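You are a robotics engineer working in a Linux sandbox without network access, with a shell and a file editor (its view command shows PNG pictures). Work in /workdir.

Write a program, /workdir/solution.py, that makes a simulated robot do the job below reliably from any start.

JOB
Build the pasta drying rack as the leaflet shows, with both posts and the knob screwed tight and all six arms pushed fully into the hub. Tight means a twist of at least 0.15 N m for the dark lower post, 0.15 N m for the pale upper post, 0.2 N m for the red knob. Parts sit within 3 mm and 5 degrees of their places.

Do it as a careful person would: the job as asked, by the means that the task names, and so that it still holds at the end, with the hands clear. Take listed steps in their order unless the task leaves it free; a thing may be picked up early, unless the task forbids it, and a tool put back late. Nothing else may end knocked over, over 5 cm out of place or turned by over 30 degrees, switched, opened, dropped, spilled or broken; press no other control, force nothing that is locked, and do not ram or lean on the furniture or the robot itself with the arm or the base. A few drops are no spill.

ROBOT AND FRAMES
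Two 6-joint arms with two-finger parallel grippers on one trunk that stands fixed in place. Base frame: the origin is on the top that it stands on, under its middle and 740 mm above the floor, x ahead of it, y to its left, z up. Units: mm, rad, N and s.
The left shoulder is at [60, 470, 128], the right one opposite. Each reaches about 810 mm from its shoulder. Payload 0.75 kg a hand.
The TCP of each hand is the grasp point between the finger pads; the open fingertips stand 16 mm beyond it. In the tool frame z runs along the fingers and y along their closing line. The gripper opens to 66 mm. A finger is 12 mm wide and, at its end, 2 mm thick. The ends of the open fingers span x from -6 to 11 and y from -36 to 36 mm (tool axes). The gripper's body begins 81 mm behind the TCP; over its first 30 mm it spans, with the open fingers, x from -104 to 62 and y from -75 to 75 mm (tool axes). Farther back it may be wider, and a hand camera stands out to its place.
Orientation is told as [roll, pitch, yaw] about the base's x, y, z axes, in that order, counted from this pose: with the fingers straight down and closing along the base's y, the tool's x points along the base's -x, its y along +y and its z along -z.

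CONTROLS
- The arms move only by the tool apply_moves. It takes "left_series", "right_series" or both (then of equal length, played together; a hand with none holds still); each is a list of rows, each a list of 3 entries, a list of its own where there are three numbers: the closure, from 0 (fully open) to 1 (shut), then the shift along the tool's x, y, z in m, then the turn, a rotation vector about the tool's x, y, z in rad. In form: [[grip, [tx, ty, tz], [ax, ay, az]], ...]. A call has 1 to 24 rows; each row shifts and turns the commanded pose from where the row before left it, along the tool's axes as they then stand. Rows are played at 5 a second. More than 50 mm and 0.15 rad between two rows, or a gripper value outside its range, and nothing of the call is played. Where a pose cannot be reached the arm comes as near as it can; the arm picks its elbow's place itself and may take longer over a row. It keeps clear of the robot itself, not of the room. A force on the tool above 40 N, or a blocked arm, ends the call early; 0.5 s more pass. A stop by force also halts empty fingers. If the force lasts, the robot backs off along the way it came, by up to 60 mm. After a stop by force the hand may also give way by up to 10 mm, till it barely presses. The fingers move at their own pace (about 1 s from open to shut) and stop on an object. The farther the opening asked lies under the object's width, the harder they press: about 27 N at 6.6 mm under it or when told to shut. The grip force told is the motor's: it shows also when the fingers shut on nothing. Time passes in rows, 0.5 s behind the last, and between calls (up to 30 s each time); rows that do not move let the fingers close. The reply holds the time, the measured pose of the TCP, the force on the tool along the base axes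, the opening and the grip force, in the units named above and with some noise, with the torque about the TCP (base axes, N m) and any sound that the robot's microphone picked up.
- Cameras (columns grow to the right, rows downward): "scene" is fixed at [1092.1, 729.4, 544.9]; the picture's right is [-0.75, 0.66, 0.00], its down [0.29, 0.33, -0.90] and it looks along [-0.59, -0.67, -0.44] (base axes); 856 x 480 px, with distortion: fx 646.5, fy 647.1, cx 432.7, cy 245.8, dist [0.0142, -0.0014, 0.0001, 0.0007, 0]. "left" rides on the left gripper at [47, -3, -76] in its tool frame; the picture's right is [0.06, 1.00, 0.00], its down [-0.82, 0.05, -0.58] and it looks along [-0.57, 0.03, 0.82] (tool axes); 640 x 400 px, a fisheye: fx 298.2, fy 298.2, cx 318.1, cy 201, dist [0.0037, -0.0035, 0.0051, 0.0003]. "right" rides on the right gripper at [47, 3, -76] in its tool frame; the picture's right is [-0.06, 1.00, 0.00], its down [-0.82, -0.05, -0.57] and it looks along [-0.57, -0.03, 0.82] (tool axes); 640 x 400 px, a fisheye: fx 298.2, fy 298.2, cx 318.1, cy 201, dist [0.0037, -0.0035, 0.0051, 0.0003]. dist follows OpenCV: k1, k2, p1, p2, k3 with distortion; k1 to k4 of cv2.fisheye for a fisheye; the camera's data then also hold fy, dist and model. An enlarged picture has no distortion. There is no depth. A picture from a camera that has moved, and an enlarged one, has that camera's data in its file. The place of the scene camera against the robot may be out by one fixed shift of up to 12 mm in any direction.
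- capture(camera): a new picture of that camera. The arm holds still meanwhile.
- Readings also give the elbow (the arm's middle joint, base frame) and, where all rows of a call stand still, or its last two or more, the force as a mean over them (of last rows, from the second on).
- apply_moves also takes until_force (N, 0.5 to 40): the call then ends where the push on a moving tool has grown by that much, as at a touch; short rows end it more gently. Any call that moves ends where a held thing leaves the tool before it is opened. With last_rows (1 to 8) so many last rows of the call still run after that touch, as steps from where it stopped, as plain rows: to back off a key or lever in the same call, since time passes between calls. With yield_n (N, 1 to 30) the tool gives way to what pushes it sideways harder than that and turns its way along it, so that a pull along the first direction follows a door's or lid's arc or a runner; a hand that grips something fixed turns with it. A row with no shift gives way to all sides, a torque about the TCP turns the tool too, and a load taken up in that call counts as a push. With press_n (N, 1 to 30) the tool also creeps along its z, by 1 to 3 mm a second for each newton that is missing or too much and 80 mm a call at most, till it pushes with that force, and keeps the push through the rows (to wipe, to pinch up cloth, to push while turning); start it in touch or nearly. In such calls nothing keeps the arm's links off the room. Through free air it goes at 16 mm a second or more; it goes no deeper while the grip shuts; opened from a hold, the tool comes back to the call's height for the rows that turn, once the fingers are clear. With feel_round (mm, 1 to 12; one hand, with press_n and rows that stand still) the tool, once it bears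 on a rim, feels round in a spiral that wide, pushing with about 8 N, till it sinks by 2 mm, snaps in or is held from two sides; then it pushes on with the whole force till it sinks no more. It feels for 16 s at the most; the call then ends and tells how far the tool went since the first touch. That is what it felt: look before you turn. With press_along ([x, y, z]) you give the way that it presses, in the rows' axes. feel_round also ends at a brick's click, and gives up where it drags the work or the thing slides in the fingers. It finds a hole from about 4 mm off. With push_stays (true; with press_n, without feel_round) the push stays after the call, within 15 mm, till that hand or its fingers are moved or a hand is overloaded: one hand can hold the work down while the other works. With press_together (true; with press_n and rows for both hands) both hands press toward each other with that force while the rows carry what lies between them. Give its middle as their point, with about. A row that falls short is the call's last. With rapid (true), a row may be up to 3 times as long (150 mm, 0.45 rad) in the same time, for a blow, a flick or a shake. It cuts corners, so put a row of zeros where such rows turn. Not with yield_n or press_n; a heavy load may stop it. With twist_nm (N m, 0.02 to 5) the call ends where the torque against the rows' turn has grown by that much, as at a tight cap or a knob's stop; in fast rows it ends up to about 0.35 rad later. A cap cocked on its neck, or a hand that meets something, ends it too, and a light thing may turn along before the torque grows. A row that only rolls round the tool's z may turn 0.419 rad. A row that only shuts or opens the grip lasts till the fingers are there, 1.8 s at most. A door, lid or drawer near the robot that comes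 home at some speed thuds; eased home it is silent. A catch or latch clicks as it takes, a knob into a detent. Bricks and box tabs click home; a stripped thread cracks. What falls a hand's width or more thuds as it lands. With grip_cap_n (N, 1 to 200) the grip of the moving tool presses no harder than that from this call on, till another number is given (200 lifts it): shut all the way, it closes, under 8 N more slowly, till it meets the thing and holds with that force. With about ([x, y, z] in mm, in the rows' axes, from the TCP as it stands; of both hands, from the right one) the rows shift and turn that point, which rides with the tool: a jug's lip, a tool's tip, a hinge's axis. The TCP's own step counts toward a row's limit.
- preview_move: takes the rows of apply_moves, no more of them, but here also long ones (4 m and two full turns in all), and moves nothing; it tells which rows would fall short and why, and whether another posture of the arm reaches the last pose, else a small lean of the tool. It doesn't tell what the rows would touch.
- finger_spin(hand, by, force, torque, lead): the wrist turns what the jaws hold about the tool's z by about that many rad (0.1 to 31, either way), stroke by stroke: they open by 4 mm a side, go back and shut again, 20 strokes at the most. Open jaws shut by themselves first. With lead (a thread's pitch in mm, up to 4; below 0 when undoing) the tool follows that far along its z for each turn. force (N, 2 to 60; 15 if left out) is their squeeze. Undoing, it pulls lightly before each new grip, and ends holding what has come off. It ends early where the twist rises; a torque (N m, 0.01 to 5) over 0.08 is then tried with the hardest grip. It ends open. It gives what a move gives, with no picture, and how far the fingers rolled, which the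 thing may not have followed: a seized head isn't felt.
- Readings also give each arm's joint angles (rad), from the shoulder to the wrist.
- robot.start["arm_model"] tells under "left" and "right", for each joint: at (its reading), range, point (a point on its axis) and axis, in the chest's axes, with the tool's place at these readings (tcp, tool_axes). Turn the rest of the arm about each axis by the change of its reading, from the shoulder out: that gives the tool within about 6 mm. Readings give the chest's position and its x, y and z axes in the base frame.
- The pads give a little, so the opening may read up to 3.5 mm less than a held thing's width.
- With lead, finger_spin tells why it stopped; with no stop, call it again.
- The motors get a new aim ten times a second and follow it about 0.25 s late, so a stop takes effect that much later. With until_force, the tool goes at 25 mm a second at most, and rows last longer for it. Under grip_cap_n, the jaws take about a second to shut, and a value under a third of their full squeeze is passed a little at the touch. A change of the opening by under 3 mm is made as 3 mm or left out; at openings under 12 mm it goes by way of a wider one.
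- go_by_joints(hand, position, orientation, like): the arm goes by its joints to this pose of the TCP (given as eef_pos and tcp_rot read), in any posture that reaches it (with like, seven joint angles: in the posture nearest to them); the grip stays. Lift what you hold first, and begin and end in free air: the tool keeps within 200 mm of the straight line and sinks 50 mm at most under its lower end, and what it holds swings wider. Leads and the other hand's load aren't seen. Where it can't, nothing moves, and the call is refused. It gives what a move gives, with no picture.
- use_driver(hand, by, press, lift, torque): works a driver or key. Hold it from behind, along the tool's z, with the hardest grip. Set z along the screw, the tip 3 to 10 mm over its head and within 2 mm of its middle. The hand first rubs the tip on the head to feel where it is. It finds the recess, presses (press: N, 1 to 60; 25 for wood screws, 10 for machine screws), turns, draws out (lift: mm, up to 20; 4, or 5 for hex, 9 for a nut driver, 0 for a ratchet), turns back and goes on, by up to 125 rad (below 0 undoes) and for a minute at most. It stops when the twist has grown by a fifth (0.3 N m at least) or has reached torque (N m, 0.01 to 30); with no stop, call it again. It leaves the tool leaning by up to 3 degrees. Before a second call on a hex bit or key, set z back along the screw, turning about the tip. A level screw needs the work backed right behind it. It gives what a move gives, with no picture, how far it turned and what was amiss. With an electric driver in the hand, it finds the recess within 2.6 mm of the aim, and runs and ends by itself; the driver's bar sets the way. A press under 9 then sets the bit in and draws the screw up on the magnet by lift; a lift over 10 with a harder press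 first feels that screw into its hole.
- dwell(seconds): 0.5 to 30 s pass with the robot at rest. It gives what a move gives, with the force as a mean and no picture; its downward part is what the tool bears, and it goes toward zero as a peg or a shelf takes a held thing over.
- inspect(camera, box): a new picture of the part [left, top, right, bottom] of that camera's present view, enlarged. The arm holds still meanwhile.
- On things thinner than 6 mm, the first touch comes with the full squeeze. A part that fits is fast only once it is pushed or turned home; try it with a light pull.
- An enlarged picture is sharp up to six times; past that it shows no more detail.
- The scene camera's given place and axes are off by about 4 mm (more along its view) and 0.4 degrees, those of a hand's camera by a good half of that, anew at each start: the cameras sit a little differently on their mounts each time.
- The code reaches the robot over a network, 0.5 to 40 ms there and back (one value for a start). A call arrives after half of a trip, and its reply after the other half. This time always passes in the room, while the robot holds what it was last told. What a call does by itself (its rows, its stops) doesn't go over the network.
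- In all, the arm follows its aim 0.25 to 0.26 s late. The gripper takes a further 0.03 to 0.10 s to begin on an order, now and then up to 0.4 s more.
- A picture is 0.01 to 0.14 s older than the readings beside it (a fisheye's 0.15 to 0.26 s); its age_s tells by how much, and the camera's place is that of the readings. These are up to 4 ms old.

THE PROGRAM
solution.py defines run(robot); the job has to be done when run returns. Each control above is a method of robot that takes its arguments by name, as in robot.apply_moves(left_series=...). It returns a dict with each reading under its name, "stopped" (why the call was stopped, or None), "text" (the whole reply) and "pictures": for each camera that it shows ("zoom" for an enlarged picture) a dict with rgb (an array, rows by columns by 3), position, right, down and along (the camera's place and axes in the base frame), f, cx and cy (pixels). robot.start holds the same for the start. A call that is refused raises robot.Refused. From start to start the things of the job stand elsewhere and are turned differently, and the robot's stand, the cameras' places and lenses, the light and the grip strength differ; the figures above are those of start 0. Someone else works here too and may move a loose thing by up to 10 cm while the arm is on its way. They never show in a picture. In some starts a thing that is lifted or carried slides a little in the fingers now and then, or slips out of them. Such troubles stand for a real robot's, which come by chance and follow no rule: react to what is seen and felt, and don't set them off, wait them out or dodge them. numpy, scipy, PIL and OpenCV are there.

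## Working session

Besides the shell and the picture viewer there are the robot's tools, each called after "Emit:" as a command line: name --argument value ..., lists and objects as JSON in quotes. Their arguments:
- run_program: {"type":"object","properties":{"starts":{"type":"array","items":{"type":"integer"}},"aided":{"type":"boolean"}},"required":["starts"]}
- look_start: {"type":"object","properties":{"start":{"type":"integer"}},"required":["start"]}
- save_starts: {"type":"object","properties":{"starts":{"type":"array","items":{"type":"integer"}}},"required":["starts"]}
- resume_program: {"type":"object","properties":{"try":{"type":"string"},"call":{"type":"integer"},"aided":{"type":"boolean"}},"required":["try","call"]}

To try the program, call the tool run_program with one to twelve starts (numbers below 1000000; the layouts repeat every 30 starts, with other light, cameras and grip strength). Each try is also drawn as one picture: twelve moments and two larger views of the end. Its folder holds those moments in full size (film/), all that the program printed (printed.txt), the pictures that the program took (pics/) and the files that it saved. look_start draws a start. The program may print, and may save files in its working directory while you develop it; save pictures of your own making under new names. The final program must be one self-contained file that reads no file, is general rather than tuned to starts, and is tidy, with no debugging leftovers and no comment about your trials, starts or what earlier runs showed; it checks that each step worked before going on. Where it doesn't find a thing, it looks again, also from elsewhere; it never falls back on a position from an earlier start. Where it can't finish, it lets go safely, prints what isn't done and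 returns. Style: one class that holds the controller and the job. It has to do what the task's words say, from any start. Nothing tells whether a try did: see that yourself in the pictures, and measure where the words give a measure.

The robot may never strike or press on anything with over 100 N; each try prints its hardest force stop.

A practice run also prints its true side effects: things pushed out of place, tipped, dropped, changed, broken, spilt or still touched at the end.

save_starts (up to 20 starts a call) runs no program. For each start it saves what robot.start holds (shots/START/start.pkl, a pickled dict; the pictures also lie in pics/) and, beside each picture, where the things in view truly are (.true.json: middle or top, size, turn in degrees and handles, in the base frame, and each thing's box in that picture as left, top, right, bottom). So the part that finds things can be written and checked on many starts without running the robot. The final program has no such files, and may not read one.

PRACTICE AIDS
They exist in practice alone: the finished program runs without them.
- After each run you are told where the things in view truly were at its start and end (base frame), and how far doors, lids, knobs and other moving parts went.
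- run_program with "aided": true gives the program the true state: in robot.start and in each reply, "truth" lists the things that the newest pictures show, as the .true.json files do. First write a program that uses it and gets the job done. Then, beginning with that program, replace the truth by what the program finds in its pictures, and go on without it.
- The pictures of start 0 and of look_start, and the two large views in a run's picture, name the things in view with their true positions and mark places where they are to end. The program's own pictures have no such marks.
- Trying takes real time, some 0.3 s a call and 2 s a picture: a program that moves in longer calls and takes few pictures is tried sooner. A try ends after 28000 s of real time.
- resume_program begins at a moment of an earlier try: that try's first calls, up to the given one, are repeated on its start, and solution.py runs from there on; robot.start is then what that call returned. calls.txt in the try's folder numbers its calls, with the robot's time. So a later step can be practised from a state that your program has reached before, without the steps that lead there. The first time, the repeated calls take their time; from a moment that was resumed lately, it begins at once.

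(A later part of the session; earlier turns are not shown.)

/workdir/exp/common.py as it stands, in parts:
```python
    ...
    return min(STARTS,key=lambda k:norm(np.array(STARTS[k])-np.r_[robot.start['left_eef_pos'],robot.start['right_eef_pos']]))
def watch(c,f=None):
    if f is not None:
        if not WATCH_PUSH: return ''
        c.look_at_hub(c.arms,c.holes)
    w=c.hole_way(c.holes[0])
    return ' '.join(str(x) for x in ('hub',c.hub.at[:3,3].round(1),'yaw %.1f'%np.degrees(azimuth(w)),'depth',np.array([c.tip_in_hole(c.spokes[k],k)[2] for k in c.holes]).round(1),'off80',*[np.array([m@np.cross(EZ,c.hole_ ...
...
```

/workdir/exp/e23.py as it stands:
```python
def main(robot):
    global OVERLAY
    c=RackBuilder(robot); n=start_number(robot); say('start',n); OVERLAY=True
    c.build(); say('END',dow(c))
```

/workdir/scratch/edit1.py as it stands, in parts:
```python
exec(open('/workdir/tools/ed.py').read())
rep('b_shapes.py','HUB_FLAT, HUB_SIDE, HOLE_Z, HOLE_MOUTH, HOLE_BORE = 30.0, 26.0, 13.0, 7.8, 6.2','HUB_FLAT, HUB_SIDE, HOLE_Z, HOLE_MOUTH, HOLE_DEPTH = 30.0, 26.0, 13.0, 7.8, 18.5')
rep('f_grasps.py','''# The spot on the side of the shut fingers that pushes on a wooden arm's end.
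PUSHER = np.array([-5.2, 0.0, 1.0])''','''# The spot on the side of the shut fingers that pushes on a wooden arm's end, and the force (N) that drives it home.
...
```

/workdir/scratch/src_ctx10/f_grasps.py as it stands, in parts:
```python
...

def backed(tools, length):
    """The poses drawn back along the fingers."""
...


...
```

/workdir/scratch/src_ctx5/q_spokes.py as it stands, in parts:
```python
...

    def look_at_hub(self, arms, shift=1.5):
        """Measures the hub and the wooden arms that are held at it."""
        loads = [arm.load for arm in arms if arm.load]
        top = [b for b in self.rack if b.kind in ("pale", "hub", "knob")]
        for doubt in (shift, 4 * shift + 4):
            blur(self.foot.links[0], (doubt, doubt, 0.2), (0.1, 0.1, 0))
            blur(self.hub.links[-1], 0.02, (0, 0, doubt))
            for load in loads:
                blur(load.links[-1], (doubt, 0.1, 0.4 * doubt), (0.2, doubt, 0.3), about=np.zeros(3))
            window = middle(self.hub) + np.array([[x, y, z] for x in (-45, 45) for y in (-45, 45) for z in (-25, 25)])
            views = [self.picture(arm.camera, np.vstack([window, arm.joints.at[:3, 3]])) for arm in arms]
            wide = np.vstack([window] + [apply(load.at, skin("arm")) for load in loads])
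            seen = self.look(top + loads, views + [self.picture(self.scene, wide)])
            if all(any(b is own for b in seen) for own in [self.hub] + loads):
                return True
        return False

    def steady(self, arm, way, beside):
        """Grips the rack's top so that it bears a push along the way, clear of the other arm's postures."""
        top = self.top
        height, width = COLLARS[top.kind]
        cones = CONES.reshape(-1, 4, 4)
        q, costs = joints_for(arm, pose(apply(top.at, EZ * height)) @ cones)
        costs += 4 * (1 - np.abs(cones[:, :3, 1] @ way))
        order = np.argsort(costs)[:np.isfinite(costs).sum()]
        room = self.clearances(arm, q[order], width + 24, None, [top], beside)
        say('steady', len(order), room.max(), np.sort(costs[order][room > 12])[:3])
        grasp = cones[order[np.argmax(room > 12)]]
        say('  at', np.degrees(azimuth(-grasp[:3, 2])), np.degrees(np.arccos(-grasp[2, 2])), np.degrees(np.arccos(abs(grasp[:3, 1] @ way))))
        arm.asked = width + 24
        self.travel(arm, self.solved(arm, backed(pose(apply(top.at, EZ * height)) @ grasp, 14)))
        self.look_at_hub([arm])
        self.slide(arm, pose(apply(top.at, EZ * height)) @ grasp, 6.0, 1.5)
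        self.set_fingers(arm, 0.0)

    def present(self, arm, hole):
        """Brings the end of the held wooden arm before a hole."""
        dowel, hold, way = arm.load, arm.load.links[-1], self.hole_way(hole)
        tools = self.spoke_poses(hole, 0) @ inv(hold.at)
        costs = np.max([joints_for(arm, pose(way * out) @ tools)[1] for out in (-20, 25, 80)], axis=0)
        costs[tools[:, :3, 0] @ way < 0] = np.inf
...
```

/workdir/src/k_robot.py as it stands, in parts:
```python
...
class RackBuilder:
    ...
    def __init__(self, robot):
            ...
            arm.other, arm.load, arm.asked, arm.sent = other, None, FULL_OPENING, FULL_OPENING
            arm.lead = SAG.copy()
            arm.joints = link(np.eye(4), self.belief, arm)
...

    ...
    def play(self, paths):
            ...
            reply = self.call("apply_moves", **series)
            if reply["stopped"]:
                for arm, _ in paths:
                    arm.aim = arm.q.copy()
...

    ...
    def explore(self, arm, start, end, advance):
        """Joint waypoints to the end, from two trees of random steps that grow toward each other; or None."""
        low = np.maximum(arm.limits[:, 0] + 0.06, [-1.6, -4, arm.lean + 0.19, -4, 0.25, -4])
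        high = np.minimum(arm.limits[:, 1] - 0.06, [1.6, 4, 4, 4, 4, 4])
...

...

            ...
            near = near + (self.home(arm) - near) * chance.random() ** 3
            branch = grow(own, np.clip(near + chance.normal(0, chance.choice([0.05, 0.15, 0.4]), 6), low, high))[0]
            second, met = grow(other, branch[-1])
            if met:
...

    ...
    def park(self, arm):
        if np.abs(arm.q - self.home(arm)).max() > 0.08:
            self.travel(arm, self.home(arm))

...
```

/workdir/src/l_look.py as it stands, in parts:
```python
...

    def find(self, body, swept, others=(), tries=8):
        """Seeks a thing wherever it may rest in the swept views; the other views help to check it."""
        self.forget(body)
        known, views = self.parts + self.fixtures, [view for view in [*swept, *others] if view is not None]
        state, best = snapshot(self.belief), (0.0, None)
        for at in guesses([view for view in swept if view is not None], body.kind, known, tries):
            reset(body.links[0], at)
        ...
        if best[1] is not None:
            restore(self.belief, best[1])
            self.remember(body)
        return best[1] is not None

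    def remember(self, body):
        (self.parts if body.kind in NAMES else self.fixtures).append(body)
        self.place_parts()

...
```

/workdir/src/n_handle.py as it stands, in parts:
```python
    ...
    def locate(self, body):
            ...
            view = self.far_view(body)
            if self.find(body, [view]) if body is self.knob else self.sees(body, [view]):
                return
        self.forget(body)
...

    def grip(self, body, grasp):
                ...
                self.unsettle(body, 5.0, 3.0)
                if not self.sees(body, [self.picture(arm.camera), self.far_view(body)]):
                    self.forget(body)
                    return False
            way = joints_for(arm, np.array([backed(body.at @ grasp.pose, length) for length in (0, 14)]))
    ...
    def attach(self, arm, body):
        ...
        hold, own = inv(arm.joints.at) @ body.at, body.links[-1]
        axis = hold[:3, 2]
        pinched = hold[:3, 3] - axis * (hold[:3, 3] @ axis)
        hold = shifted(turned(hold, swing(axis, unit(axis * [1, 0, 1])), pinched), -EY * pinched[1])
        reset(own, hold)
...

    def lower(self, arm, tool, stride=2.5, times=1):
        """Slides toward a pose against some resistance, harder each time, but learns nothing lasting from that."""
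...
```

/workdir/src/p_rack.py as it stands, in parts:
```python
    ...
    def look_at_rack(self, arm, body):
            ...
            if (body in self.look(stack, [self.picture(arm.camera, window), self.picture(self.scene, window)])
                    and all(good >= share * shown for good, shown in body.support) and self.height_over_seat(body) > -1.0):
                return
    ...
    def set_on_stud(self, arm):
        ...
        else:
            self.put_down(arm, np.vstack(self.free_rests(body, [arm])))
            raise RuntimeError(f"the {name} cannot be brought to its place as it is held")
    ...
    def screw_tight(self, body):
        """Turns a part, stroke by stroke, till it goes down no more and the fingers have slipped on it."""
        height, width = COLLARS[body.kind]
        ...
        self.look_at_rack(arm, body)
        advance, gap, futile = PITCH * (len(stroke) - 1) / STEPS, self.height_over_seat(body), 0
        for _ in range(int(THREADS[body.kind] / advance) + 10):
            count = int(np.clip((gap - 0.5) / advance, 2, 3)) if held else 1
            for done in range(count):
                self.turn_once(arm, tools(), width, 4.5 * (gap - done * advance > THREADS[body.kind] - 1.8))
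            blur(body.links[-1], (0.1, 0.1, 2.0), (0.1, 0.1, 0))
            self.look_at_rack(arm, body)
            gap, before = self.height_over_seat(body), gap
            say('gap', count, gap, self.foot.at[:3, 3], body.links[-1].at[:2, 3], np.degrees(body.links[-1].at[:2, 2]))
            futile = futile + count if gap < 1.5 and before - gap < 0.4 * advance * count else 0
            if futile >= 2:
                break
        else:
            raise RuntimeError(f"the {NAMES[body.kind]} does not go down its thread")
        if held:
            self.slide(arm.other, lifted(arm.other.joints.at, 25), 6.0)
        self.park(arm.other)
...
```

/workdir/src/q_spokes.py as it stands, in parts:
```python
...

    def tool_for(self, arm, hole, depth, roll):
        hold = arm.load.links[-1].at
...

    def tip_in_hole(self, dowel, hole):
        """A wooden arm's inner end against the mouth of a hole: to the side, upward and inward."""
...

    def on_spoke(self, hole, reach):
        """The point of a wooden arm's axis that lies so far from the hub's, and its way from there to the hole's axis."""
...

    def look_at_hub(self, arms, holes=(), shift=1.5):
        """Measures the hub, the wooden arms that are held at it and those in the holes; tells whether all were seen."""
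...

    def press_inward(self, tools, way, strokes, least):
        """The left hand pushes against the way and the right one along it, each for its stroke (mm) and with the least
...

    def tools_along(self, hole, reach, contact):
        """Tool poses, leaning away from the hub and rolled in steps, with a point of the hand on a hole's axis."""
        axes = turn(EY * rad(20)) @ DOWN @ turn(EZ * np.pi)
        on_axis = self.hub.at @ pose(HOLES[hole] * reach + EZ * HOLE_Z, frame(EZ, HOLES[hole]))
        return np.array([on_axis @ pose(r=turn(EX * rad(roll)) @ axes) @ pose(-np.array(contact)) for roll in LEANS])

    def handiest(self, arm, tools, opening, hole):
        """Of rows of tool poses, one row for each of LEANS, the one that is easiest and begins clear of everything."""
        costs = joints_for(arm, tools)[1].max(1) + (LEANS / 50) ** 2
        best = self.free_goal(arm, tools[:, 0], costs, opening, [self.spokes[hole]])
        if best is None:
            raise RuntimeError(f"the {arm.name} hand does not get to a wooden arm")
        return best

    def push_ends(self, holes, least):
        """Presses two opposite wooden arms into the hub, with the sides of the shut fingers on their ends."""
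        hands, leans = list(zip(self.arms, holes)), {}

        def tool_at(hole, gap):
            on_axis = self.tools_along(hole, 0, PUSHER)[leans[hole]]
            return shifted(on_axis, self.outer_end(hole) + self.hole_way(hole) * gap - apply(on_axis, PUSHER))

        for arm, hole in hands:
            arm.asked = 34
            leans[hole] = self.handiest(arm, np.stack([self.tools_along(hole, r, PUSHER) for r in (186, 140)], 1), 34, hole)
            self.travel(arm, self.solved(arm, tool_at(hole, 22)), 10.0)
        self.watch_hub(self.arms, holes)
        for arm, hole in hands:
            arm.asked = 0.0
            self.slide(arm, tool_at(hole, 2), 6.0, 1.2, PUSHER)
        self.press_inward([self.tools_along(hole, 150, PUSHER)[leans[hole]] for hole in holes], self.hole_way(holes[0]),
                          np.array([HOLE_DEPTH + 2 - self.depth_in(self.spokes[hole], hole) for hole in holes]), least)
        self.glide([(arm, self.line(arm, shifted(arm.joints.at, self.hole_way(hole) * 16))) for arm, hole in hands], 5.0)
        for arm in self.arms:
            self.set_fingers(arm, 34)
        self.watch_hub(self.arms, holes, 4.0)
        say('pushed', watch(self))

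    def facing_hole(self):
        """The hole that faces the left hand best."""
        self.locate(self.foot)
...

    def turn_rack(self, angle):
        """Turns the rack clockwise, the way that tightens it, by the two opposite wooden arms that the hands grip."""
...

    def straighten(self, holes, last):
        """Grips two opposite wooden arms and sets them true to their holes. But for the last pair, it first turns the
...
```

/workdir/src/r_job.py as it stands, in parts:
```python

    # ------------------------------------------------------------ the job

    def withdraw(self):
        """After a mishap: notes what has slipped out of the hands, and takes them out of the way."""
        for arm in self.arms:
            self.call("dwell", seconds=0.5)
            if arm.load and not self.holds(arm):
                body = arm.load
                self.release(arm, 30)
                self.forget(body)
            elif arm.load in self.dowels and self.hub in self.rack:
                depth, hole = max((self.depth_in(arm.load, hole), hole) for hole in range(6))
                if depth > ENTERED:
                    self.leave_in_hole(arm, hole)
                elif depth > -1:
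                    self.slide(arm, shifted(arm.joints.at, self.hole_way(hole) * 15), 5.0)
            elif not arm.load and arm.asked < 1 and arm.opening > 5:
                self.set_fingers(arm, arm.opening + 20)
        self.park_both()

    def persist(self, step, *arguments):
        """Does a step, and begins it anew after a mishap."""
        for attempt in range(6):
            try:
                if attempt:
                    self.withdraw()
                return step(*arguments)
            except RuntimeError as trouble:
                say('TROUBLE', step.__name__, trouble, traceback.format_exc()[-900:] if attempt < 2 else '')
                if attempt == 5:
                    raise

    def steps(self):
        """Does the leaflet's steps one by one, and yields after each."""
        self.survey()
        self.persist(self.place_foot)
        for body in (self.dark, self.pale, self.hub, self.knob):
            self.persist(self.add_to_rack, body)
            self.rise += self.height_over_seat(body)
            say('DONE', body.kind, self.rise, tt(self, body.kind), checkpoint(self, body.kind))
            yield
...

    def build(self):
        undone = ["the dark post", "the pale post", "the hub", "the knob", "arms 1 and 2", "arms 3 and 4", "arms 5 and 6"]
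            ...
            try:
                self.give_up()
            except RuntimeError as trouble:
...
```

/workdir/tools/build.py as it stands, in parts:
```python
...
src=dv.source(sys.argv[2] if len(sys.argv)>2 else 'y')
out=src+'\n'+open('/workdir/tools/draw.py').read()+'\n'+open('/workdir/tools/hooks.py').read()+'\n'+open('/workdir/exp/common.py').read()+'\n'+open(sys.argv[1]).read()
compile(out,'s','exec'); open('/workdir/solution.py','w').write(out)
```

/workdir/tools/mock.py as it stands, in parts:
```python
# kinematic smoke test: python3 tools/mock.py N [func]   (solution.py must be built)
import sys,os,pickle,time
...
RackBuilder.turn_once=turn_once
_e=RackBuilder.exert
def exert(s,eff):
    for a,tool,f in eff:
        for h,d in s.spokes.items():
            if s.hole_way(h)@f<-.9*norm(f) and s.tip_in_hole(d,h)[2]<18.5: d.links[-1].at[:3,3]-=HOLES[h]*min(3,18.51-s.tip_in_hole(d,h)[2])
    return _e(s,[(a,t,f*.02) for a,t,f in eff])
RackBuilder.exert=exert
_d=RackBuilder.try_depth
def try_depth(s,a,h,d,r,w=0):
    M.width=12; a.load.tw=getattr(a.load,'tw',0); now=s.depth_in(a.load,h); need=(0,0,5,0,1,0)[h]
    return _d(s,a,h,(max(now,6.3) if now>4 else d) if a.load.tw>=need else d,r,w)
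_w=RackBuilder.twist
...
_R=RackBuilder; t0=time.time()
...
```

```bash
cd /workdir; cp -r src scratch/src_ctx11
python3 - <<'E'
s=open('/workdir/src/q_spokes.py').read()
head=s[:s.index('    def tool_for(')]
mid=s[s.index('    def tip_in_hole('):s.index('    def look_at_hub(')]
press=s[s.index('    def press_inward('):s.index('    def tools_along(')]
turn=s[s.index('    def turn_rack('):s.index('    def straighten(')]
new=head+'''    def tool_for(self, arm, depth, more_roll=0.0):
        """The tool pose at which the held wooden arm is so deep in the hole that the hand works on."""
        hold = arm.load.links[-1].at
        return self.spoke_pose(arm.hole, depth, arm.roll + more_roll, np.sign(hold[0, 2])) @ inv(hold)

'''+mid.replace('''    def on_spoke(''','''    def depth_held(self, arm):
        return self.depth_in(arm.load, arm.hole) if arm.load in self.dowels else -np.inf

    def on_spoke(''')+'''    def look_at_hub(self, arms, shift=1.5):
        """Measures the hub, and the wooden arms that these hands hold or have left in their holes; tells whether all
        were seen."""
        loads, holes = [arm.load for arm in arms if arm.load], [arm.hole for arm in arms if arm.hole in self.spokes]
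        spokes = [self.spokes[hole] for hole in holes]
        for doubt in (shift, 4 * shift + 4):
            blur(self.foot.links[0], (doubt, doubt, 0.2), (0.1, 0.1, 0))
            blur(self.hub.links[-1], 0.02, (0, 0, doubt))
            for arm in (arm for arm in arms if arm.load):
                along = 0.15 if doubt == shift and self.depth_held(arm) > 0 else doubt
                blur(arm.load.links[-1], (along, 0.1, 0.4 * doubt), (0.2, doubt, 0.3), about=np.zeros(3))
            window = middle(self.hub) + np.array([[x, y, z] for x in (-45, 45) for y in (-45, 45) for z in (-25, 25)])
            wide = np.vstack([window] + [apply(b.at, skin("arm")) for b in loads + spokes])
            ends = np.array([self.outer_end(hole) + EZ * z for hole in holes for z in (-14, 14)]).reshape(-1, 3)
            views = [self.picture(arm.camera, np.vstack([window, apply(arm.joints.at, [0, 0, 10]),
                                                         ends[norm(ends - arm.joints.at[:3, 3], axis=1) < 110]])) for arm in arms]
            views = [view for view in views + [self.picture(self.scene, wide, 10.0)] if view]
            seen = self.look([self.pale, self.hub, self.knob] + loads, views)
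            if all(b in seen for b in [self.hub] + loads):
                for hole in holes:
                    self.seek_spoke(hole, views)
                if len(self.look(spokes, views)) == len(spokes) and all(borne_out(b, 0.3) for b in spokes):
                    return True
        return False

    def watch_hub(self, arms, shift=1.5):
        if not self.look_at_hub(arms, shift):
            raise RuntimeError("the hub or a wooden arm at it is not seen where it should be")

    def watch_loads(self, *arms):
        seen = self.look_at_hub(arms)
        if not all(self.holds(arm) for arm in arms):
            raise RuntimeError("a wooden arm slipped out of the fingers")
        if not seen and not (all(self.look_at_load(arm) for arm in arms) and self.look_at_hub(arms)):
            raise RuntimeError("the hub or the wooden arm before it is not seen")

    def is_filled(self, arm):
        """Looks whether a wooden arm that is out of the hands is in a hand's hole; if not, it counts as lost."""
        hole = arm.hole
        dowel = self.spokes.get(hole) or next((b for b in self.dowels if not self.knows(b)), None)
        if dowel is None:
            return False
        depth = self.depth_in(dowel, hole) if hole in self.spokes else 0
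        self.forget(dowel)
        reset(dowel.links[0], inv(self.hub.at) @ self.spoke_pose(hole, depth if depth > 2 else 10))
        dowel.links, dowel.home, self.spokes[hole] = self.hub.links + dowel.links, False, dowel
        self.remember(dowel)
        self.reach_for(arm)
        if not self.look_at_hub([arm], 2.5):
            self.forget(self.spokes.pop(hole))
        return hole in self.spokes

    def nearest_dowel(self, arm):
        """The loose wooden arm that a hand takes next, a lost one first, and how far away it is."""
        loose = [b for b in self.dowels if b not in self.spokes.values() and b is not arm.other.load]
        return min(((b, norm(middle(b) - arm.shoulder) * self.knows(b)) for b in loose), key=lambda pair: pair[1])

    def fetch_dowel(self, arm):
        """Picks a wooden arm up so that it can be offered to the hand's hole with as little roll as may be."""
        choices = [np.array([self.spoke_pose(arm.hole, 14, rad(roll), end) for roll in rolls for end in (1, -1)])
                   for rolls in ((0,), (-6, 6), range(0, 360, 10))]
        self.fetch(self.nearest_dowel(arm)[0], choices, self.hole_way(arm.hole) * 40, [arm])
        self.park(arm)

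    def regrip(self, arm):
        """Takes hold of the wooden arm that sits in the hand's hole."""
        self.go_round_spoke(arm)
        self.set_fingers(arm, 0.0)
        self.attach(arm, self.spokes.pop(arm.hole))
        arm.roll = 0.0
        self.watch_loads(arm)

    def free_rolls(self, arm, depths, opening):
        """What it costs to hold the wooden arm at its hole, rolled on by each of ROLLS."""
        tools = np.array([[self.tool_for(arm, depth, roll) for roll in ROLLS] for depth in depths])
        q, costs = joints_for(arm, tools)
        usable = np.isfinite(costs.max(0)) & (tools[0, :, 2, 2] < -0.42)
        if usable.any():
            usable[usable] = self.clearances(arm, q[-1, usable], opening) > 2
        return np.where(usable, costs.max(0), np.inf)

    def present(self, arm):
        """Brings the held wooden arm before its hole, if it can with the side up that was up before."""
        arm.roll = 0.0
        costs = self.free_rolls(arm, (-22, 14), 34) + np.minimum((ROLLS / rad(4)) ** 2, 12)
        if not np.isfinite(costs).any():
            self.put_down(arm, np.vstack(self.free_rests(arm.load, [arm])))
            raise RuntimeError("a wooden arm cannot be brought to its hole as it is held")
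        arm.roll = ROLLS[costs.argmin()]
        self.travel(arm, self.solved(arm, self.tool_for(arm, -22)), 12.0)

    def try_depth(self, arm, depth, wiggle=0.0):
        """Moves the held wooden arm gently toward a depth in its hole, and wiggles it there by so many mm; returns the
        depth that it has then."""
        tool, way = self.tool_for(arm, depth), self.hole_way(arm.hole)
        circle = [shifted(tool, turn(way * angle) @ EZ * wiggle) for angle in rad(np.arange(0, 361, 45)) if wiggle]
        self.glide([(arm, self.line(arm, tool) + list(self.solved(arm, np.array(circle + [tool]))))], 2.5, False)
        self.watch_loads(arm)
        say('try', arm.name, arm.hole, depth, 'wiggle', wiggle, 'roll %.0f' % np.degrees(arm.roll), self.tip_in_hole(arm.load, arm.hole), self.hub.at[:3, 3])
        return self.depth_held(arm)

    def enter(self, arm):
        """Lines the held wooden arm up with its hole and works its end past the mouth."""
        for _ in range(4):
            self.watch_loads(arm)
            for depth in (-6, -3) if self.depth_held(arm) < 0 else ():
                hold = arm.load.links[-1].at
                self.slide(arm, self.tool_for(arm, depth), 6.0, 1.0, apply(hold, -70 * EZ * np.sign(hold[0, 2])))
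                self.watch_loads(arm)
            if any(self.try_depth(arm, 5.5, wiggle) > ENTERED for wiggle in (0, 0.9, 1.6)) or self.try_depth(arm, -4) > 1.5:
                return
        raise RuntimeError("a wooden arm does not go into its hole")

    def twist(self, arm):
        """Rolls the held wooden arm a step farther in its hole, if need be with a new and deeper grip."""
        free = np.roll(np.isfinite(self.free_rolls(arm, (8, 14), 30)), len(ROLLS) // 2)
        ahead, behind = (np.argmin(side) * (ROLLS[1] - ROLLS[0]) for side in (free[:0:-1], free[1:])[::int(arm.side)])
        if ahead < TWIST_STEP:
            behind, hold = min(behind, 2 * TWIST_STEP), arm.load.links[-1]
            self.try_depth(arm, 15)
            depth = self.depth_held(arm)
            self.set_fingers(arm, 26)
            hold.at = shifted(hold.at, EZ * (PINCH[2] - hold.at[2, 3] + hold.at[2, 2] * (hold.at[:3, 2] @ hold.at[:3, 3])))
            for step in np.linspace(0, behind, 4):
                self.slide(arm, self.tool_for(arm, depth, arm.side * step), 8.0)
            arm.roll, ahead = arm.roll + arm.side * behind, ahead + behind
            self.settle(arm, self.tool_for(arm, depth), 1.2)
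            self.set_fingers(arm, 0.0)
            self.watch_loads(arm)
        arm.roll -= arm.side * min(ahead, TWIST_STEP)
        self.lower(arm, self.tool_for(arm, 14), 6.0)

    def holds_fast(self, arm):
        """Pulls lightly on the held wooden arm, till it slides in its hole or the hub leans after it."""
        depth, rest = self.depth_held(arm), self.hub.at[:3, 3]
        for pull in (6, 8, 10):
            if self.try_depth(arm, depth - pull) < depth - 2.3:
                return False
            if self.hole_way(arm.hole) @ (self.hub.at[:3, 3] - rest) > 3:
                break
        return True

    def squeeze(self):
        """The hands push their wooden arms into the hub against each other, about as hard as the grip allows."""
        tools = [self.tool_for(arm, 10) for arm in self.arms]
        for force in (5, 8, 10, 10, 6, 2):
            if self.exert([(arm, tool, -self.hole_way(arm.hole) * force) for arm, tool in zip(self.arms, tools)]):
                break
        self.glide([(arm, [arm.q]) for arm in self.arms])
        self.watch_loads(*self.arms)
        say('squeezed', [self.tip_in_hole(a.load, a.hole).round(1) for a in self.arms], self.hub.at[:3, 3], 'rolls', np.degrees([a.roll for a in self.arms]))

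    def wedge_pair(self):
        """Gets both held wooden arms to stick in their holes. One that goes in far is tried with a pull, and twisted
        as long as it is loose."""
        untried = list(self.arms)
        for _ in range(20):
            for arm in (arm for arm in self.arms if self.depth_held(arm) < 1.5):
                self.enter(arm)
            self.squeeze()
            deep = [arm for arm in untried if self.depth_held(arm) > 12]
            if not deep and min(self.depth_held(arm) for arm in self.arms) > 5.5:
                return
            for arm in deep:
                if self.holds_fast(arm):
                    untried.remove(arm)
                else:
                    self.twist(arm)
        raise RuntimeError("a wooden arm finds no hold in its hole")

    def leave_in_hole(self, arm):
        arm.load.home, self.spokes[arm.hole] = False, arm.load
        self.release(arm, 34, self.hub)
        self.back_off(arm, 35)

'''+press+'''    def tools_along(self, hole, reach, contact):
        """Tool poses, leaning away from the hub and rolled in steps, with a point of the hand on a hole's axis."""
        axes = turn(EY * rad(20)) @ DOWN @ turn(EZ * np.pi)
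        on_axis = self.hub.at @ pose(HOLES[hole] * reach + EZ * HOLE_Z, frame(EZ, HOLES[hole]))
        return np.array([on_axis @ pose(r=turn(EX * rad(roll)) @ axes) @ pose(-np.array(contact)) for roll in LEANS])

    def choose_lean(self, arm, tools):
        """Of rows of tool poses, one row for each of LEANS, the hand takes the easiest that begins clear of everything."""
        costs = joints_for(arm, tools)[1].max(1) + (LEANS / 50) ** 2
        arm.sway, arm.asked = self.free_goal(arm, tools[:, 0], costs, 34, [self.spokes[arm.hole]]), 34
        if arm.sway is None:
            raise RuntimeError(f"the {arm.name} hand does not get to a wooden arm")

    def pusher_pose(self, arm, gap):
        on_axis = self.tools_along(arm.hole, 0, PUSHER)[arm.sway]
        return shifted(on_axis, self.outer_end(arm.hole) + self.hole_way(arm.hole) * gap - apply(on_axis, PUSHER))

    def short_of_home(self):
        return np.array([HOLE_DEPTH - self.depth_in(self.spokes[arm.hole], arm.hole) for arm in self.arms])

    def push_ends(self, least):
        """Presses two opposite wooden arms into the hub, with the sides of the shut fingers on their ends."""
        for arm in self.arms:
            self.choose_lean(arm, np.stack([self.tools_along(arm.hole, reach, PUSHER) for reach in (186, 140)], 1))
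            self.travel(arm, self.solved(arm, self.pusher_pose(arm, 22)), 10.0)
        self.watch_hub(self.arms, 2.5)
        say('left in', watch(self))
        for arm in self.arms:
            arm.asked = 0.0
            self.slide(arm, self.pusher_pose(arm, 2), 6.0, 1.2, PUSHER)
        self.press_inward([self.tools_along(arm.hole, 150, PUSHER)[arm.sway] for arm in self.arms],
                          self.hole_way(self.left.hole), self.short_of_home() + 2, least)
        self.glide([(arm, self.line(arm, shifted(arm.joints.at, self.hole_way(arm.hole) * 16))) for arm in self.arms], 5.0)
        for arm in self.arms:
            self.set_fingers(arm, 34)
        self.watch_hub(self.arms, 4.0)
        say('pushed', watch(self))

    def face_rack(self):
        """Measures the rack anew; returns the hole that faces the left hand best."""
        self.locate(self.foot)
        self.watch_hub([], 4.0)
        return max(range(6), key=lambda hole: self.hole_way(hole) @ heading(FACING))

    def fit_pair(self):
        """Puts a wooden arm into each hand's hole and pushes both home. The hand with the longer way fetches first, as
        it may need the other one's help."""
        self.face_rack()
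        empty = [arm for arm in self.arms if not arm.load and not self.is_filled(arm)]
        if empty:
            self.take_stock()
        for arm in sorted(empty, key=lambda arm: -self.nearest_dowel(arm)[1]):
            self.fetch_dowel(arm)
        for arm in self.right, self.left:
            if not arm.load:
                self.regrip(arm)
            elif self.depth_held(arm) < ENTERED:
                self.present(arm)
                self.enter(arm)
        self.wedge_pair()
        for arm in self.arms:
            self.leave_in_hole(arm)
        for least, doubt in ((18, 1.3), (27, 1.6), (PUSH, 3.0)):
            self.push_ends(least)
            if self.short_of_home().max() < doubt:
                break
        else:
            raise RuntimeError("a wooden arm has not gone all the way into the hub")
        for arm in self.arms:
            self.spokes[arm.hole].home = True

    def pinch_ways(self, hole, angle):
        """For each of LEANS, the tool poses that grip a wooden arm and turn the rack by the angle, and the one before."""
        turns = np.array([turned(np.eye(4), -EZ * a, self.hub.at[:3, 3]) for a in np.linspace(0, 1.07 * angle, 8)])
        pinches = pose(-self.on_spoke(hole, PINCH_REACH)[1]) @ self.tools_along(hole, PINCH_REACH, PINCH)[:, None]
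        return np.hstack([turns @ pinches, backed(pinches, 30)])

    def reach_for(self, arm, angle=0.0):
        """Takes a hand to the wooden arm in its hole, ready to grip it and turn the rack by the angle."""
        ways = self.pinch_ways(arm.hole, angle)
        self.choose_lean(arm, ways)
        self.travel(arm, self.solved(arm, ways[arm.sway, -1]), 10.0)

    def go_round_spoke(self, arm, angle=0.0):
        """Puts the open fingers round the wooden arm in the hand's hole."""
        self.reach_for(arm, angle)
        self.watch_hub([arm])
        self.slide(arm, self.pinch_ways(arm.hole, 0.0)[arm.sway, 0], 8.0, 1.2)

'''+turn+'''    def straighten(self, last):
        """Grips the two wooden arms and sets them true to their holes. But for the last pair, it first turns the rack
        by them till the next two holes face the hands."""
        self.watch_hub([])
        wanted = wrap(azimuth(self.hole_way((self.left.hole + 1) % 6)) - FACING)
        angle = wanted = wanted * (not last and wanted > rad(12))
        while angle > rad(10) and any(np.isinf(joints_for(arm, self.pinch_ways(arm.hole, angle))[1].max(1).min())
                                      for arm in self.arms):
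            angle *= 0.85
        for arm in self.arms:
            self.go_round_spoke(arm, angle)
        for arm in self.arms:
            self.set_fingers(arm, 0.0)
        if angle:
            self.turn_rack(angle)
        for attempt in range(6):
            self.watch_hub(self.arms, 1.5 if attempt else 4.0)
            say('straighten', watch(self))
            misses = [(arm, self.on_spoke(arm.hole, PINCH_REACH)[1]) for arm in self.arms]
            moves = [(arm, self.line(arm, shifted(arm.joints.at, miss))) for arm, miss in misses if norm(miss) > 1.2]
            if not moves:
                break
            self.glide(moves, 2.5)
        for arm in self.arms:
            self.set_fingers(arm, 34)
        for arm in self.arms:
            self.back_off(arm, 32)
        self.watch_hub(self.arms)
        say('let go', watch(self))
        if max(norm(self.on_spoke(arm.hole, 80)[1]) for arm in self.arms) > 1.8:
            raise RuntimeError("a wooden arm does not stand straight")
        self.park_both()
        if wanted - angle > rad(25) and angle > rad(10):
            self.straighten(last)

    def add_pair(self, last):
        self.persist(self.fit_pair, tries=5)
        say(checkpoint(self, 'pair%d' % len(self.spokes)))
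        self.persist(self.straighten, last, tries=3)
'''
open('/workdir/src/q_spokes.py','w').write(new)
E
cat tools/ed.py; grep -n "self.rack" src/*.py | cut -c1-170
```

```text
def rep(f,a,b,n=1):
    p='/workdir/src/'+f; s=open(p).read(); assert s.count(a)>=1,(f,a); assert n==0 or s.count(a)==n,(f,a,s.count(a)); open(p,'w').write(s.replace(a,b))
src/k_robot.py:29:        self.trays, self.dowels, self.rack = things[6:8], things[8:], [self.foot]
src/l_look.py:98:                       if other not in self.rack[1:] and (other.kind != "tray" or body.kind == "tray"))
src/n_handle.py:59:        far, fixed = self.far_views(), self.rack + [arm.load for arm in self.arms]
src/p_rack.py:13:                for b in self.parts + self.fixtures if b not in self.rack]
src/p_rack.py:46:                    and self.clearances(arm, joints_for(arm, np.array(path + ends[3:]))[0], 30, without=self.rack).min() > 3):
src/p_rack.py:69:        stack, state = self.rack[-3:], self.belief_now()
src/p_rack.py:87:        height = self.height_over_seat(body) if body in self.rack else THREADS[body.kind]
src/p_rack.py:88:        self.rack = [b for b in self.rack if b is not body]
src/p_rack.py:96:        seen = self.sees(body, [self.near_view(arm, body) for arm in hands] + [self.far_view(body)], self.rack[-2:])
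src/p_rack.py:99:            self.rack.append(body)
src/p_rack.py:102:        return body in self.rack
src/p_rack.py:124:            if not self.look_at_load(arm, self.rack, helpers):
src/p_rack.py:152:        if self.knows(body) and body not in self.rack or not self.sits_on_stud(body):
src/r_job.py:12:            elif arm.load in self.dowels and self.hub in self.rack:
```

```bash
cd /workdir; python3 - <<'E'
exec(open('/workdir/tools/ed.py').read())
q='q_spokes.py'
s=open('src/'+q).read()
a=s.index('    def wedge_pair('); b=s.index('    def leave_in_hole(')
s=s[:a]+'''    def wedge_pair(self):
        """Gets both held wooden arms to stick in their holes. One that does not stall where its hole gets tight is
        tried with a pull, and twisted as long as it is loose."""
        untried = list(self.arms)
        for _ in range(20):
            self.squeeze()
            doubted = [arm for arm in untried if not 5.5 < self.depth_held(arm) < 12]
            if not doubted:
                return
            for arm in doubted:
                if self.holds_fast(arm):
                    untried.remove(arm)
                elif self.depth_held(arm) < ENTERED:
                    self.enter(arm)
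                else:
                    self.twist(arm)
        raise RuntimeError("a wooden arm finds no hold in its hole")

'''+s[b:]
open('src/'+q,'w').write(s)
rep(q,'''EZ * (PINCH[2] - hold.at[2, 3] + hold.at[2, 2] * (hold.at[:3, 2] @ hold.at[:3, 3])))''','''EZ * (PINCH - pinched(hold.at)))''')
rep(q,'''        if empty:
            self.take_stock()''','''        if not all(self.knows(dowel) for dowel in self.dowels):
            self.take_stock()''')
rep('f_grasps.py','''def backed(tools''','''def pinched(hold):
    """The point of a held part's axis that is nearest to the TCP, in the tool's frame."""
    return hold[:3, 3] - hold[:3, 2] * (hold[:3, 3] @ hold[:3, 2])


def backed(tools''')
rep('n_handle.py','''        axis = hold[:3, 2]
        pinched = hold[:3, 3] - axis * (hold[:3, 3] @ axis)
        hold = shifted(turned(hold, swing(axis, unit(axis * [1, 0, 1])), pinched), -EY * pinched[1])''','''        axis, point = hold[:3, 2], pinched(hold)
        hold = shifted(turned(hold, swing(axis, unit(axis * [1, 0, 1])), point), -EY * point[1])''')
rep('n_handle.py','''self.rack + [arm.load for arm in self.arms]''','''[*self.rack, *self.spokes.values(), self.left.load, self.right.load]''')
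rep('n_handle.py','''            if self.find(body, [view]) if body is self.knob else self.sees(body, [view]):
                return''','''            seen = self.sees(body, [view])
            if seen and borne_out(body, 0.8) and body is not self.knob or self.find(body, [view], keep=seen):
                return''')
rep('n_handle.py','''                if not self.sees(body, [self.picture(arm.camera), self.far_view(body)]):
                    self.forget(body)
                    return False''','''                near, far = self.picture(arm.camera), self.far_view(body)
                if not (self.sees(body, [near, far]) and self.sees(body, [near])):
                    self.find(body, [near], [far])
                    return False''')
rep('l_look.py','''    def find(self, body, swept, others=(), tries=8):
        """Seeks a thing wherever it may rest in the swept views; the other views help to check it."""
        self.forget(body)''','''    def find(self, body, swept, others=(), tries=8, keep=False):
        """Seeks a thing wherever it may rest in the swept views; the other views help to check it. If it is not found,
        it counts as lost, unless it is to be kept where it was."""
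        links, present = body.links, [body.at] * self.knows(body)
        self.forget(body)''')
rep('l_look.py','''        for at in guesses(''','''        for at in present + guesses(''')
rep('l_look.py','''            restore(self.belief, best[1])
            self.remember(body)
        return best[1] is not None''','''            restore(self.belief, best[1])
        elif keep:
            body.links = links
        else:
            return False
        self.remember(body)
        return True''')
open('src/d_fit.py','a').write('''

def borne_out(body, share):
    """Whether that share of the body's outline was found in each view of the last fit that showed it fairly well."""
    good, shown = body.support.T
    return bool((good >= share * shown)[shown >= 25].all())
''')
rep('p_rack.py','''all(good >= share * shown for good, shown in body.support)''','''borne_out(body, share)''')
rep('p_rack.py','''        advance, gap, futile = PITCH * (len(stroke) - 1) / STEPS, self.height_over_seat(body), 0
        for _ in range(int(THREADS[body.kind] / advance) + 10):
            count = int(np.clip((gap - 0.5) / advance, 2, 3)) if held else 1
            for done in range(count):
                self.turn_once(arm, tools(), width, 4.5 * (gap - done * advance > THREADS[body.kind] - 1.8))
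            blur(body.links[-1], (0.1, 0.1, 2.0), (0.1, 0.1, 0))
            self.look_at_rack(arm, body)
            gap, before = self.height_over_seat(body), gap
            say('gap', count, gap, self.foot.at[:3, 3], body.links[-1].at[:2, 3], np.degrees(body.links[-1].at[:2, 2]))
            futile = futile + count if gap < 1.5 and before - gap < 0.4 * advance * count else 0
            if futile >= 2:
                break
        else:
            raise RuntimeError(f"the {NAMES[body.kind]} does not go down its thread")''','''        gap, driven, earlier = self.height_over_seat(body), 0.0, []
        while gap > 1.5 or not any(driven - then > 0.9 and before - gap < 0.45 for then, before in earlier):
            if driven > THREADS[body.kind] + 5:
                raise RuntimeError(f"the {NAMES[body.kind]} does not go down its thread")
            earlier.append((driven, gap))
            steps = max(int((gap - 0.9) / PITCH * STEPS), STEPS // 4)
            for _ in range(np.clip(steps // (len(stroke) - 1), 1, 3 if held else 1)):
                poses = tools()[:steps + 1]
                self.turn_once(arm, poses, width, 4.5 * (gap - driven + earlier[-1][0] > THREADS[body.kind] - 1.8))
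                driven += PITCH * (len(poses) - 1) / STEPS
            blur(body.links[-1], (0.1, 0.1, 2.0), (0.1, 0.1, 0))
            self.look_at_rack(arm, body)
            gap = self.height_over_seat(body)
            say('gap %.2f' % (driven - earlier[-1][0]), gap, self.foot.at[:3, 3], body.links[-1].at[:2, 3], np.degrees(body.links[-1].at[:2, 2]))''')
rep('p_rack.py','''        """Turns a part, stroke by stroke, till it goes down no more and the fingers have slipped on it."""''','''        """Turns a part, stroke by stroke, till it goes down no more and the fingers have slipped on it. Near the seat
        the strokes are short, as slipping fingers walk off the part."""''')
k='k_robot.py'
rep(k,'''            if reply["stopped"]:
                for arm, _ in paths:''','''            if reply["stopped"]:
                for arm in self.arms:''')
rep(k,'''            arm.lead = SAG.copy()''','''            arm.lead, arm.hole, arm.roll, arm.sway = SAG.copy(), None, 0.0, None''')
rep(k,'''arm.lean + 0.19, -4, 0.25, -4])''','''arm.lean + 0.35, -4, 0.25, -4])''')
rep(k,'''            branch = grow(own, np.clip(near + chance.normal(0, chance.choice([0.05, 0.15, 0.4]), 6), low, high))[0]
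''','''            target = np.clip(near + chance.normal(0, chance.choice([0.05, 0.15, 0.4]), 6), low, high)
            if (skeleton(arm, target)[1] - arm.shoulder) @ heading(target[0]) < 150:
                continue
            branch = grow(own, target)[0]
''')
rep(k,'''        if np.abs(arm.q - self.home(arm)).max() > 0.08:''','''        if np.abs(arm.q - self.home(arm)).max() > 0.08 and self.depth_held(arm) <= ENTERED:''')
s=open('src/r_job.py').read()
s='''
    # ------------------------------------------------------------ the job

    def withdraw(self, let_go):
        """After a mishap: notes what has slipped out of the hands, and takes them out of the way. They keep what they
        hold, and stay with a wooden arm that is in its hole, unless they are to let go."""
        for arm in self.arms:
            self.call("dwell", seconds=0.5)
            if arm.load and not self.holds(arm):
                body = arm.load
                self.release(arm, 30)
                self.forget(body)
            elif -1 < self.depth_held(arm) <= ENTERED:
                self.slide(arm, shifted(arm.joints.at, self.hole_way(arm.hole) * 15), 5.0)
            elif let_go and self.depth_held(arm) > ENTERED:
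                self.leave_in_hole(arm)
            elif not arm.load and arm.asked < 1 and arm.opening > 5:
                self.set_fingers(arm, arm.opening + 20)
        self.park_both()
        for arm in (arm for arm in self.arms if arm.load and let_go):
            self.lay_aside(arm)

    def persist(self, step, *arguments, tries=6):
        """Does a step, and begins it anew after a mishap, every other time with empty hands."""
        for attempt in range(tries):
            try:
                if attempt:
                    self.withdraw(attempt % 2 == 0)
                return step(*arguments)
            except RuntimeError as trouble:
                say('TROUBLE', step.__name__, trouble, traceback.format_exc()[-900:] if attempt < 2 else '')
                if attempt == tries - 1:
                    raise

    def steps(self):
        """Does the leaflet's steps one by one, and yields after each."""
        self.survey()
        self.persist(self.place_foot)
        for body in (self.dark, self.pale, self.hub, self.knob):
            self.persist(self.add_to_rack, body)
            self.rise += self.height_over_seat(body)
            say('DONE', body.kind, self.rise, tt(self, body.kind), checkpoint(self, body.kind))
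            yield
        first = self.persist(self.face_rack)
        for pair in range(3):
            self.left.hole, self.right.hole = (first + pair) % 6, (first + pair + 3) % 6
            say('PAIR', self.left.hole, np.degrees(azimuth(self.hole_way(self.left.hole))))
            self.persist(self.add_pair, pair == 2, tries=2)
            say('PAIR DONE', pair, dow(self))
            yield

'''+s[s.index('    def build('):].replace('self.give_up()','self.withdraw(True)')
open('src/r_job.py','w').write(s)
rep('p_rack.py','''            self.put_down(arm, np.vstack(self.free_rests(body, [arm])))''','''            self.lay_aside(arm)''')
rep(q,'''            self.put_down(arm, np.vstack(self.free_rests(arm.load, [arm])))''','''            self.lay_aside(arm)''')
rep('n_handle.py','''    def lower(self''','''    def lay_aside(self, arm):
        self.put_down(arm, np.vstack(self.free_rests(arm.load, [arm])))

    def lower(self''')
# dev helpers
s=open('exp/common.py').read()
s=s[:s.index('def watch(')]+'''def watch(c,f=None):
    if f is not None: return ''
    holes=[a.hole for a in c.arms]; w=c.hole_way(holes[0])
    return ' '.join(str(x) for x in ('hub',c.hub.at[:3,3].round(1),'yaw %.1f'%np.degrees(azimuth(w)),'depth',np.array([c.tip_in_hole(c.spokes[k],k)[2] for k in holes]).round(1),'off80',*[np.array([m@np.cross(EZ,c.hole_way(k)),m[2]]).round(1) for k in holes for m in [-c.on_spoke(k,80)[1]]],'|F|',[round(float(norm(a.force))) for a in c.arms]))
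'''
open('exp/common.py','w').write(s)
s=open('tools/mock.py').read()
a=s.index('_e=RackBuilder.exert'); b=s.index('checkpoint=lambda')
s=s[:a]+'''_e=RackBuilder.exert
NEED=(0,0,5,0,1,2)
def caught(a): return getattr(a.load,'tw',0)>=NEED[a.hole]
def exert(s,eff):
    for a,tool,f in eff:
        if a.load:
            now=s.depth_held(a); d=max(now,8.5) if caught(a) else 18.5
            s.glide([(a,s.line(a,s.tool_for(a,d)))]); a.least=min(getattr(a,'least',99),s.clearances(a,[a.q])[0] if 0 else 99); continue
        for h,d in s.spokes.items():
            if s.hole_way(h)@f<-.9*norm(f) and s.tip_in_hole(d,h)[2]<18.5: d.links[-1].at[:3,3]-=HOLES[h]*min(3,18.51-s.tip_in_hole(d,h)[2])
    if eff[0][0].load:
        P=[arm_points(a,a.q,12) for a in s.arms]; D=norm(P[0][0][:,None]-P[1][0],axis=2)-P[0][1][:,None]-P[1][1]; GAPS.append(D.min()); return None
    return _e(s,[(a,t,f*.02) for a,t,f in eff])
GAPS=[]
RackBuilder.exert=exert
_d=RackBuilder.try_depth
def try_depth(s,a,d,w=0):
    M.width=12; now=s.depth_held(a)
    return _d(s,a,(max(now,6.3) if now>6 else d) if caught(a) else d,w)
_w=RackBuilder.twist
def twist(s,a):
    r=_w(s,a); a.load.tw=getattr(a.load,'tw',0)+1; say('twisted',a.name,np.degrees(a.roll)); return r
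RackBuilder.try_depth=try_depth; RackBuilder.twist=twist; dow=lambda c:''
_s=RackBuilder.straighten; ONCE=[3*(n%2)]
def straighten(s,last):
    M.width=12
    if ONCE[0]: ONCE[0]-=1; raise RuntimeError('mock')
    return _s(s,last)
RackBuilder.straighten=straighten
'''+s[b:]
s=s.replace("'real',round(time.time()-t0))","'real',round(time.time()-t0),'hand gap',np.round(min(GAPS or [0])))")
open('tools/mock.py','w').write(s)
E
cat tools/mocks.sh tools/build.py; python3 tools/build.py exp/e23.py; time tools/mocks.sh 0 1
```

```text
#!/bin/bash
# tools/mocks.sh N... : runs the mock on each, prints troubles
for n in "$@"; do echo $n; done | xargs -P 2 -I{} sh -c 'MOCKDIR=/workdir/scratch/mock{} timeout 500 python3 /workdir/tools/mock.py {} 2>&1 | tail -1 > /tmp/mock{}.out; grep "^\[.*\(TROUBLE\|skipped\|explore\|transfer\)\|^[A-Za-z]*Error" /workdir/scratch/mock{}/log.txt | cut -c1-110 | tr "\n" ";" | cut -c1-500 >> /tmp/mock{}.out'
for n in "$@"; do cat /tmp/mock$n.out | tr "\n" " "; echo; done
# usage: build.py exp.py [upto]  -> solution.py = library + dev hooks + experiment
import sys; sys.path.insert(0,'/workdir/tools'); import dv
src=dv.source(sys.argv[2] if len(sys.argv)>2 else 'y')
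out=src+'\n'+open('/workdir/tools/draw.py').read()+'\n'+open('/workdir/tools/hooks.py').read()+'\n'+open('/workdir/exp/common.py').read()+'\n'+open(sys.argv[1]).read()
compile(out,'s','exec'); open('/workdir/solution.py','w').write(out)
0 sim 1628 calls 632 real 24 hand gap 35.0 [28] explore right 1 0.1s; 
1 sim 1742 calls 696 real 24 hand gap 35.0 [79] explore left 2 0.4s;[118] explore left 2 0.1s;[398] TROUBLE straighten mock Traceback (most recent call last):;RuntimeError: mock;[402] TROUBLE straighten mock Traceback (most recent call last):;RuntimeError: mock;[404] TROUBLE straighten mock ;[404] TROUBLE add_pair mock Traceback (most recent call last):;RuntimeError: mock; 
real	0m24.623s
user	0m47.640s
sys	0m0.627s
```

```bash
cd /workdir; python3 - <<'E'
exec(open('/workdir/tools/ed.py').read())
rep('p_rack.py','''        if held:
            self.slide(arm.other, lifted''','''        say('twist', body.kind, measure(self, arm, tools()[:11], width, body))
        if held:
            self.slide(arm.other, lifted''')
open('exp/common.py','a').write('''MEASURE=False
def measure(c,arm,poses,width,body):
    if not MEASURE: return ''
    out=[]; Q=c.solved(arm,poses)
    for shut in (False,True):
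        c.slide(arm,poses[0],6.0,2.2); T=[]
        if shut: c.set_fingers(arm,0.0)
        for k in range(2,len(Q),2):
            if c.play([(arm,c.paced(arm,arm.aim,[Q[j]+arm.lead+np.sign(Q[j]-Q[j-1])*FRICTION_BAND for j in (k-1,k)],45.0))]): break
            T.append(arm.torque[2]+np.cross((arm.joints.at-body.at)[:3,3],arm.force)[2]/1000)
        grip=arm.squeeze; arm.asked=width+24; c.glide([(arm,list(Q[k::-1]))],20.0); out.append(T)
    n=min(map(len,out)); d=np.array(out[1][:n])-out[0][:n]
    return 'grip %.0f free %s diff %s mean %.2f'%(grip,np.array(out[0]),d,d.mean())
''')
open('exp/e24.py','w').write('''def main(robot):
    global OVERLAY,MEASURE
    c=RackBuilder(robot); n=start_number(robot); say('start',n); OVERLAY=MEASURE=True
    c.build(); say('END',dow(c))
''')
E
python3 tools/build.py exp/e24.py; (time tools/mocks.sh 2 13) 2>&1 | cut -c1-300; python3 tools/replay.py 028_start42 60 locate; cat tools/dv.py; ls runs/028_start42/pics | sed -n 1,60p | tr '\n' ' '
```

```text
2 sim 1697 calls 681 real 19 hand gap 37.0 
13 sim 1783 calls 724 real 27 hand gap 37.0 [191] transfer ('left', np.float64(1.1), 135, array([361.24, 212.08,  17.  ]), array([-0.68, -0.73,  0.  ]));[380] TROUBLE straighten mock Traceback (most recent call last):;RuntimeError: mock;[384] TROUBLE straighten mock Traceback (most recent call last)

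real	0m27.282s
user	0m45.270s
sys	0m0.591s
saved at 60
# dev helpers: load library + logs
import sys,os,glob,pickle,json
ROOT='/workdir'
def source(upto='z'):
    return '\n'.join(open(f).read() for f in sorted(glob.glob(ROOT+'/src/*.py')) if os.path.basename(f)[0]<=upto)
def load(g,upto='y'):
    open(ROOT+'/scratch/lib.py','w').write(source(upto)); exec(compile(source(upto),ROOT+'/scratch/lib.py','exec'),g)
    g['np'].set_printoptions(precision=2,suppress=True,linewidth=200)
000_left.json 000_left.png 000_right.json 000_right.png 000_scene.json 000_scene.png 002_zoom.json 002_zoom.png 005_zoom.json 005_zoom.png 008_scene.json 008_scene.png 009_zoom.json 009_zoom.png 010_zoom.json 010_zoom.png 011_zoom.json 011_zoom.png 014_left.json 014_left.png 016_left.json 016_left.png 019_left.json 019_left.png 023_left.json 023_left.png 027_right.json 027_right.png 029_right.json 029_right.png 032_right.json 032_right.png 036_right.json 036_right.png 038_zoom.json 038_zoom.png 043_zoom.json 043_zoom.png 053_zoom.json 053_zoom.png 066_zoom.json 066_zoom.png 067_zoom.json 067_zoom.png 071_zoom.json 071_zoom.png 072_zoom.json 072_zoom.png 073_zoom.json 073_zoom.png 074_zoom.json 074_zoom.png 075_zoom.json 075_zoom.png 076_zoom.json 076_zoom.png 079_zoom.json 079_zoom.png 080_right.json 080_right.png 
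```

```bash
cd /workdir; cat > scratch/t42.py <<'E'
import sys,pickle,glob,json,os,time; sys.path.insert(0,'/workdir/tools'); import dv; dv.load(globals())
def say(*a): pass
def recorded(run,n):
    D='/workdir/runs/'+run; REC=pickle.load(open(D+'/log.pkl','rb'))
    F=[f for f in sorted(glob.glob(D+'/pics/*.png'),key=lambda f:int(os.path.basename(f).split('_')[0])) if not os.path.basename(f).startswith('000')]
    p=F[sum(d['call'] in('inspect','capture') for d in REC[:n])-1]; j=json.load(open(p[:-3]+'json')); j['rgb']=cv2.imread(p)[...,::-1].copy(); return j
def view_of(c,cam,run,n):
    v=make_view(recorded(run,n)); v.links=cam.links; return read_picture(v,c.scene.table if cam.table is None else cam.table)
def state(path):
    d,a,k=pickle.load(open(path,'rb')); c=RackBuilder.__new__(RackBuilder); c.__dict__.update(d); return c,a
if __name__=='__main__':
    c,a=state('/workdir/scratch/rp_028_start42_60.pkl'); b=a[0]; print(b.kind,b.at[:3,3],b.at[:3,2])
    v=view_of(c,c.scene,'028_start42',61); c.far_view=lambda *b:v
    t=time.time(); c.locate(b); print(b.at[:3,3],b.at[:3,2],c.knows(b),time.time()-t); print(c.sees(b,[v]),b.support)
E
python3 scratch/t42.py
```

```text
dark [ 483.2  -304.22   14.71] [-0.17 -0.96  0.22]
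[ 481.17 -313.51    4.79] [-0.  0.  1.] True 1.1385324001312256
True [[151. 151.]]
```

```bash
cd /workdir; python3 tools/build.py exp/e24.py; cp solution.py scratch/sol_029.py
```

```text
(no output)
```

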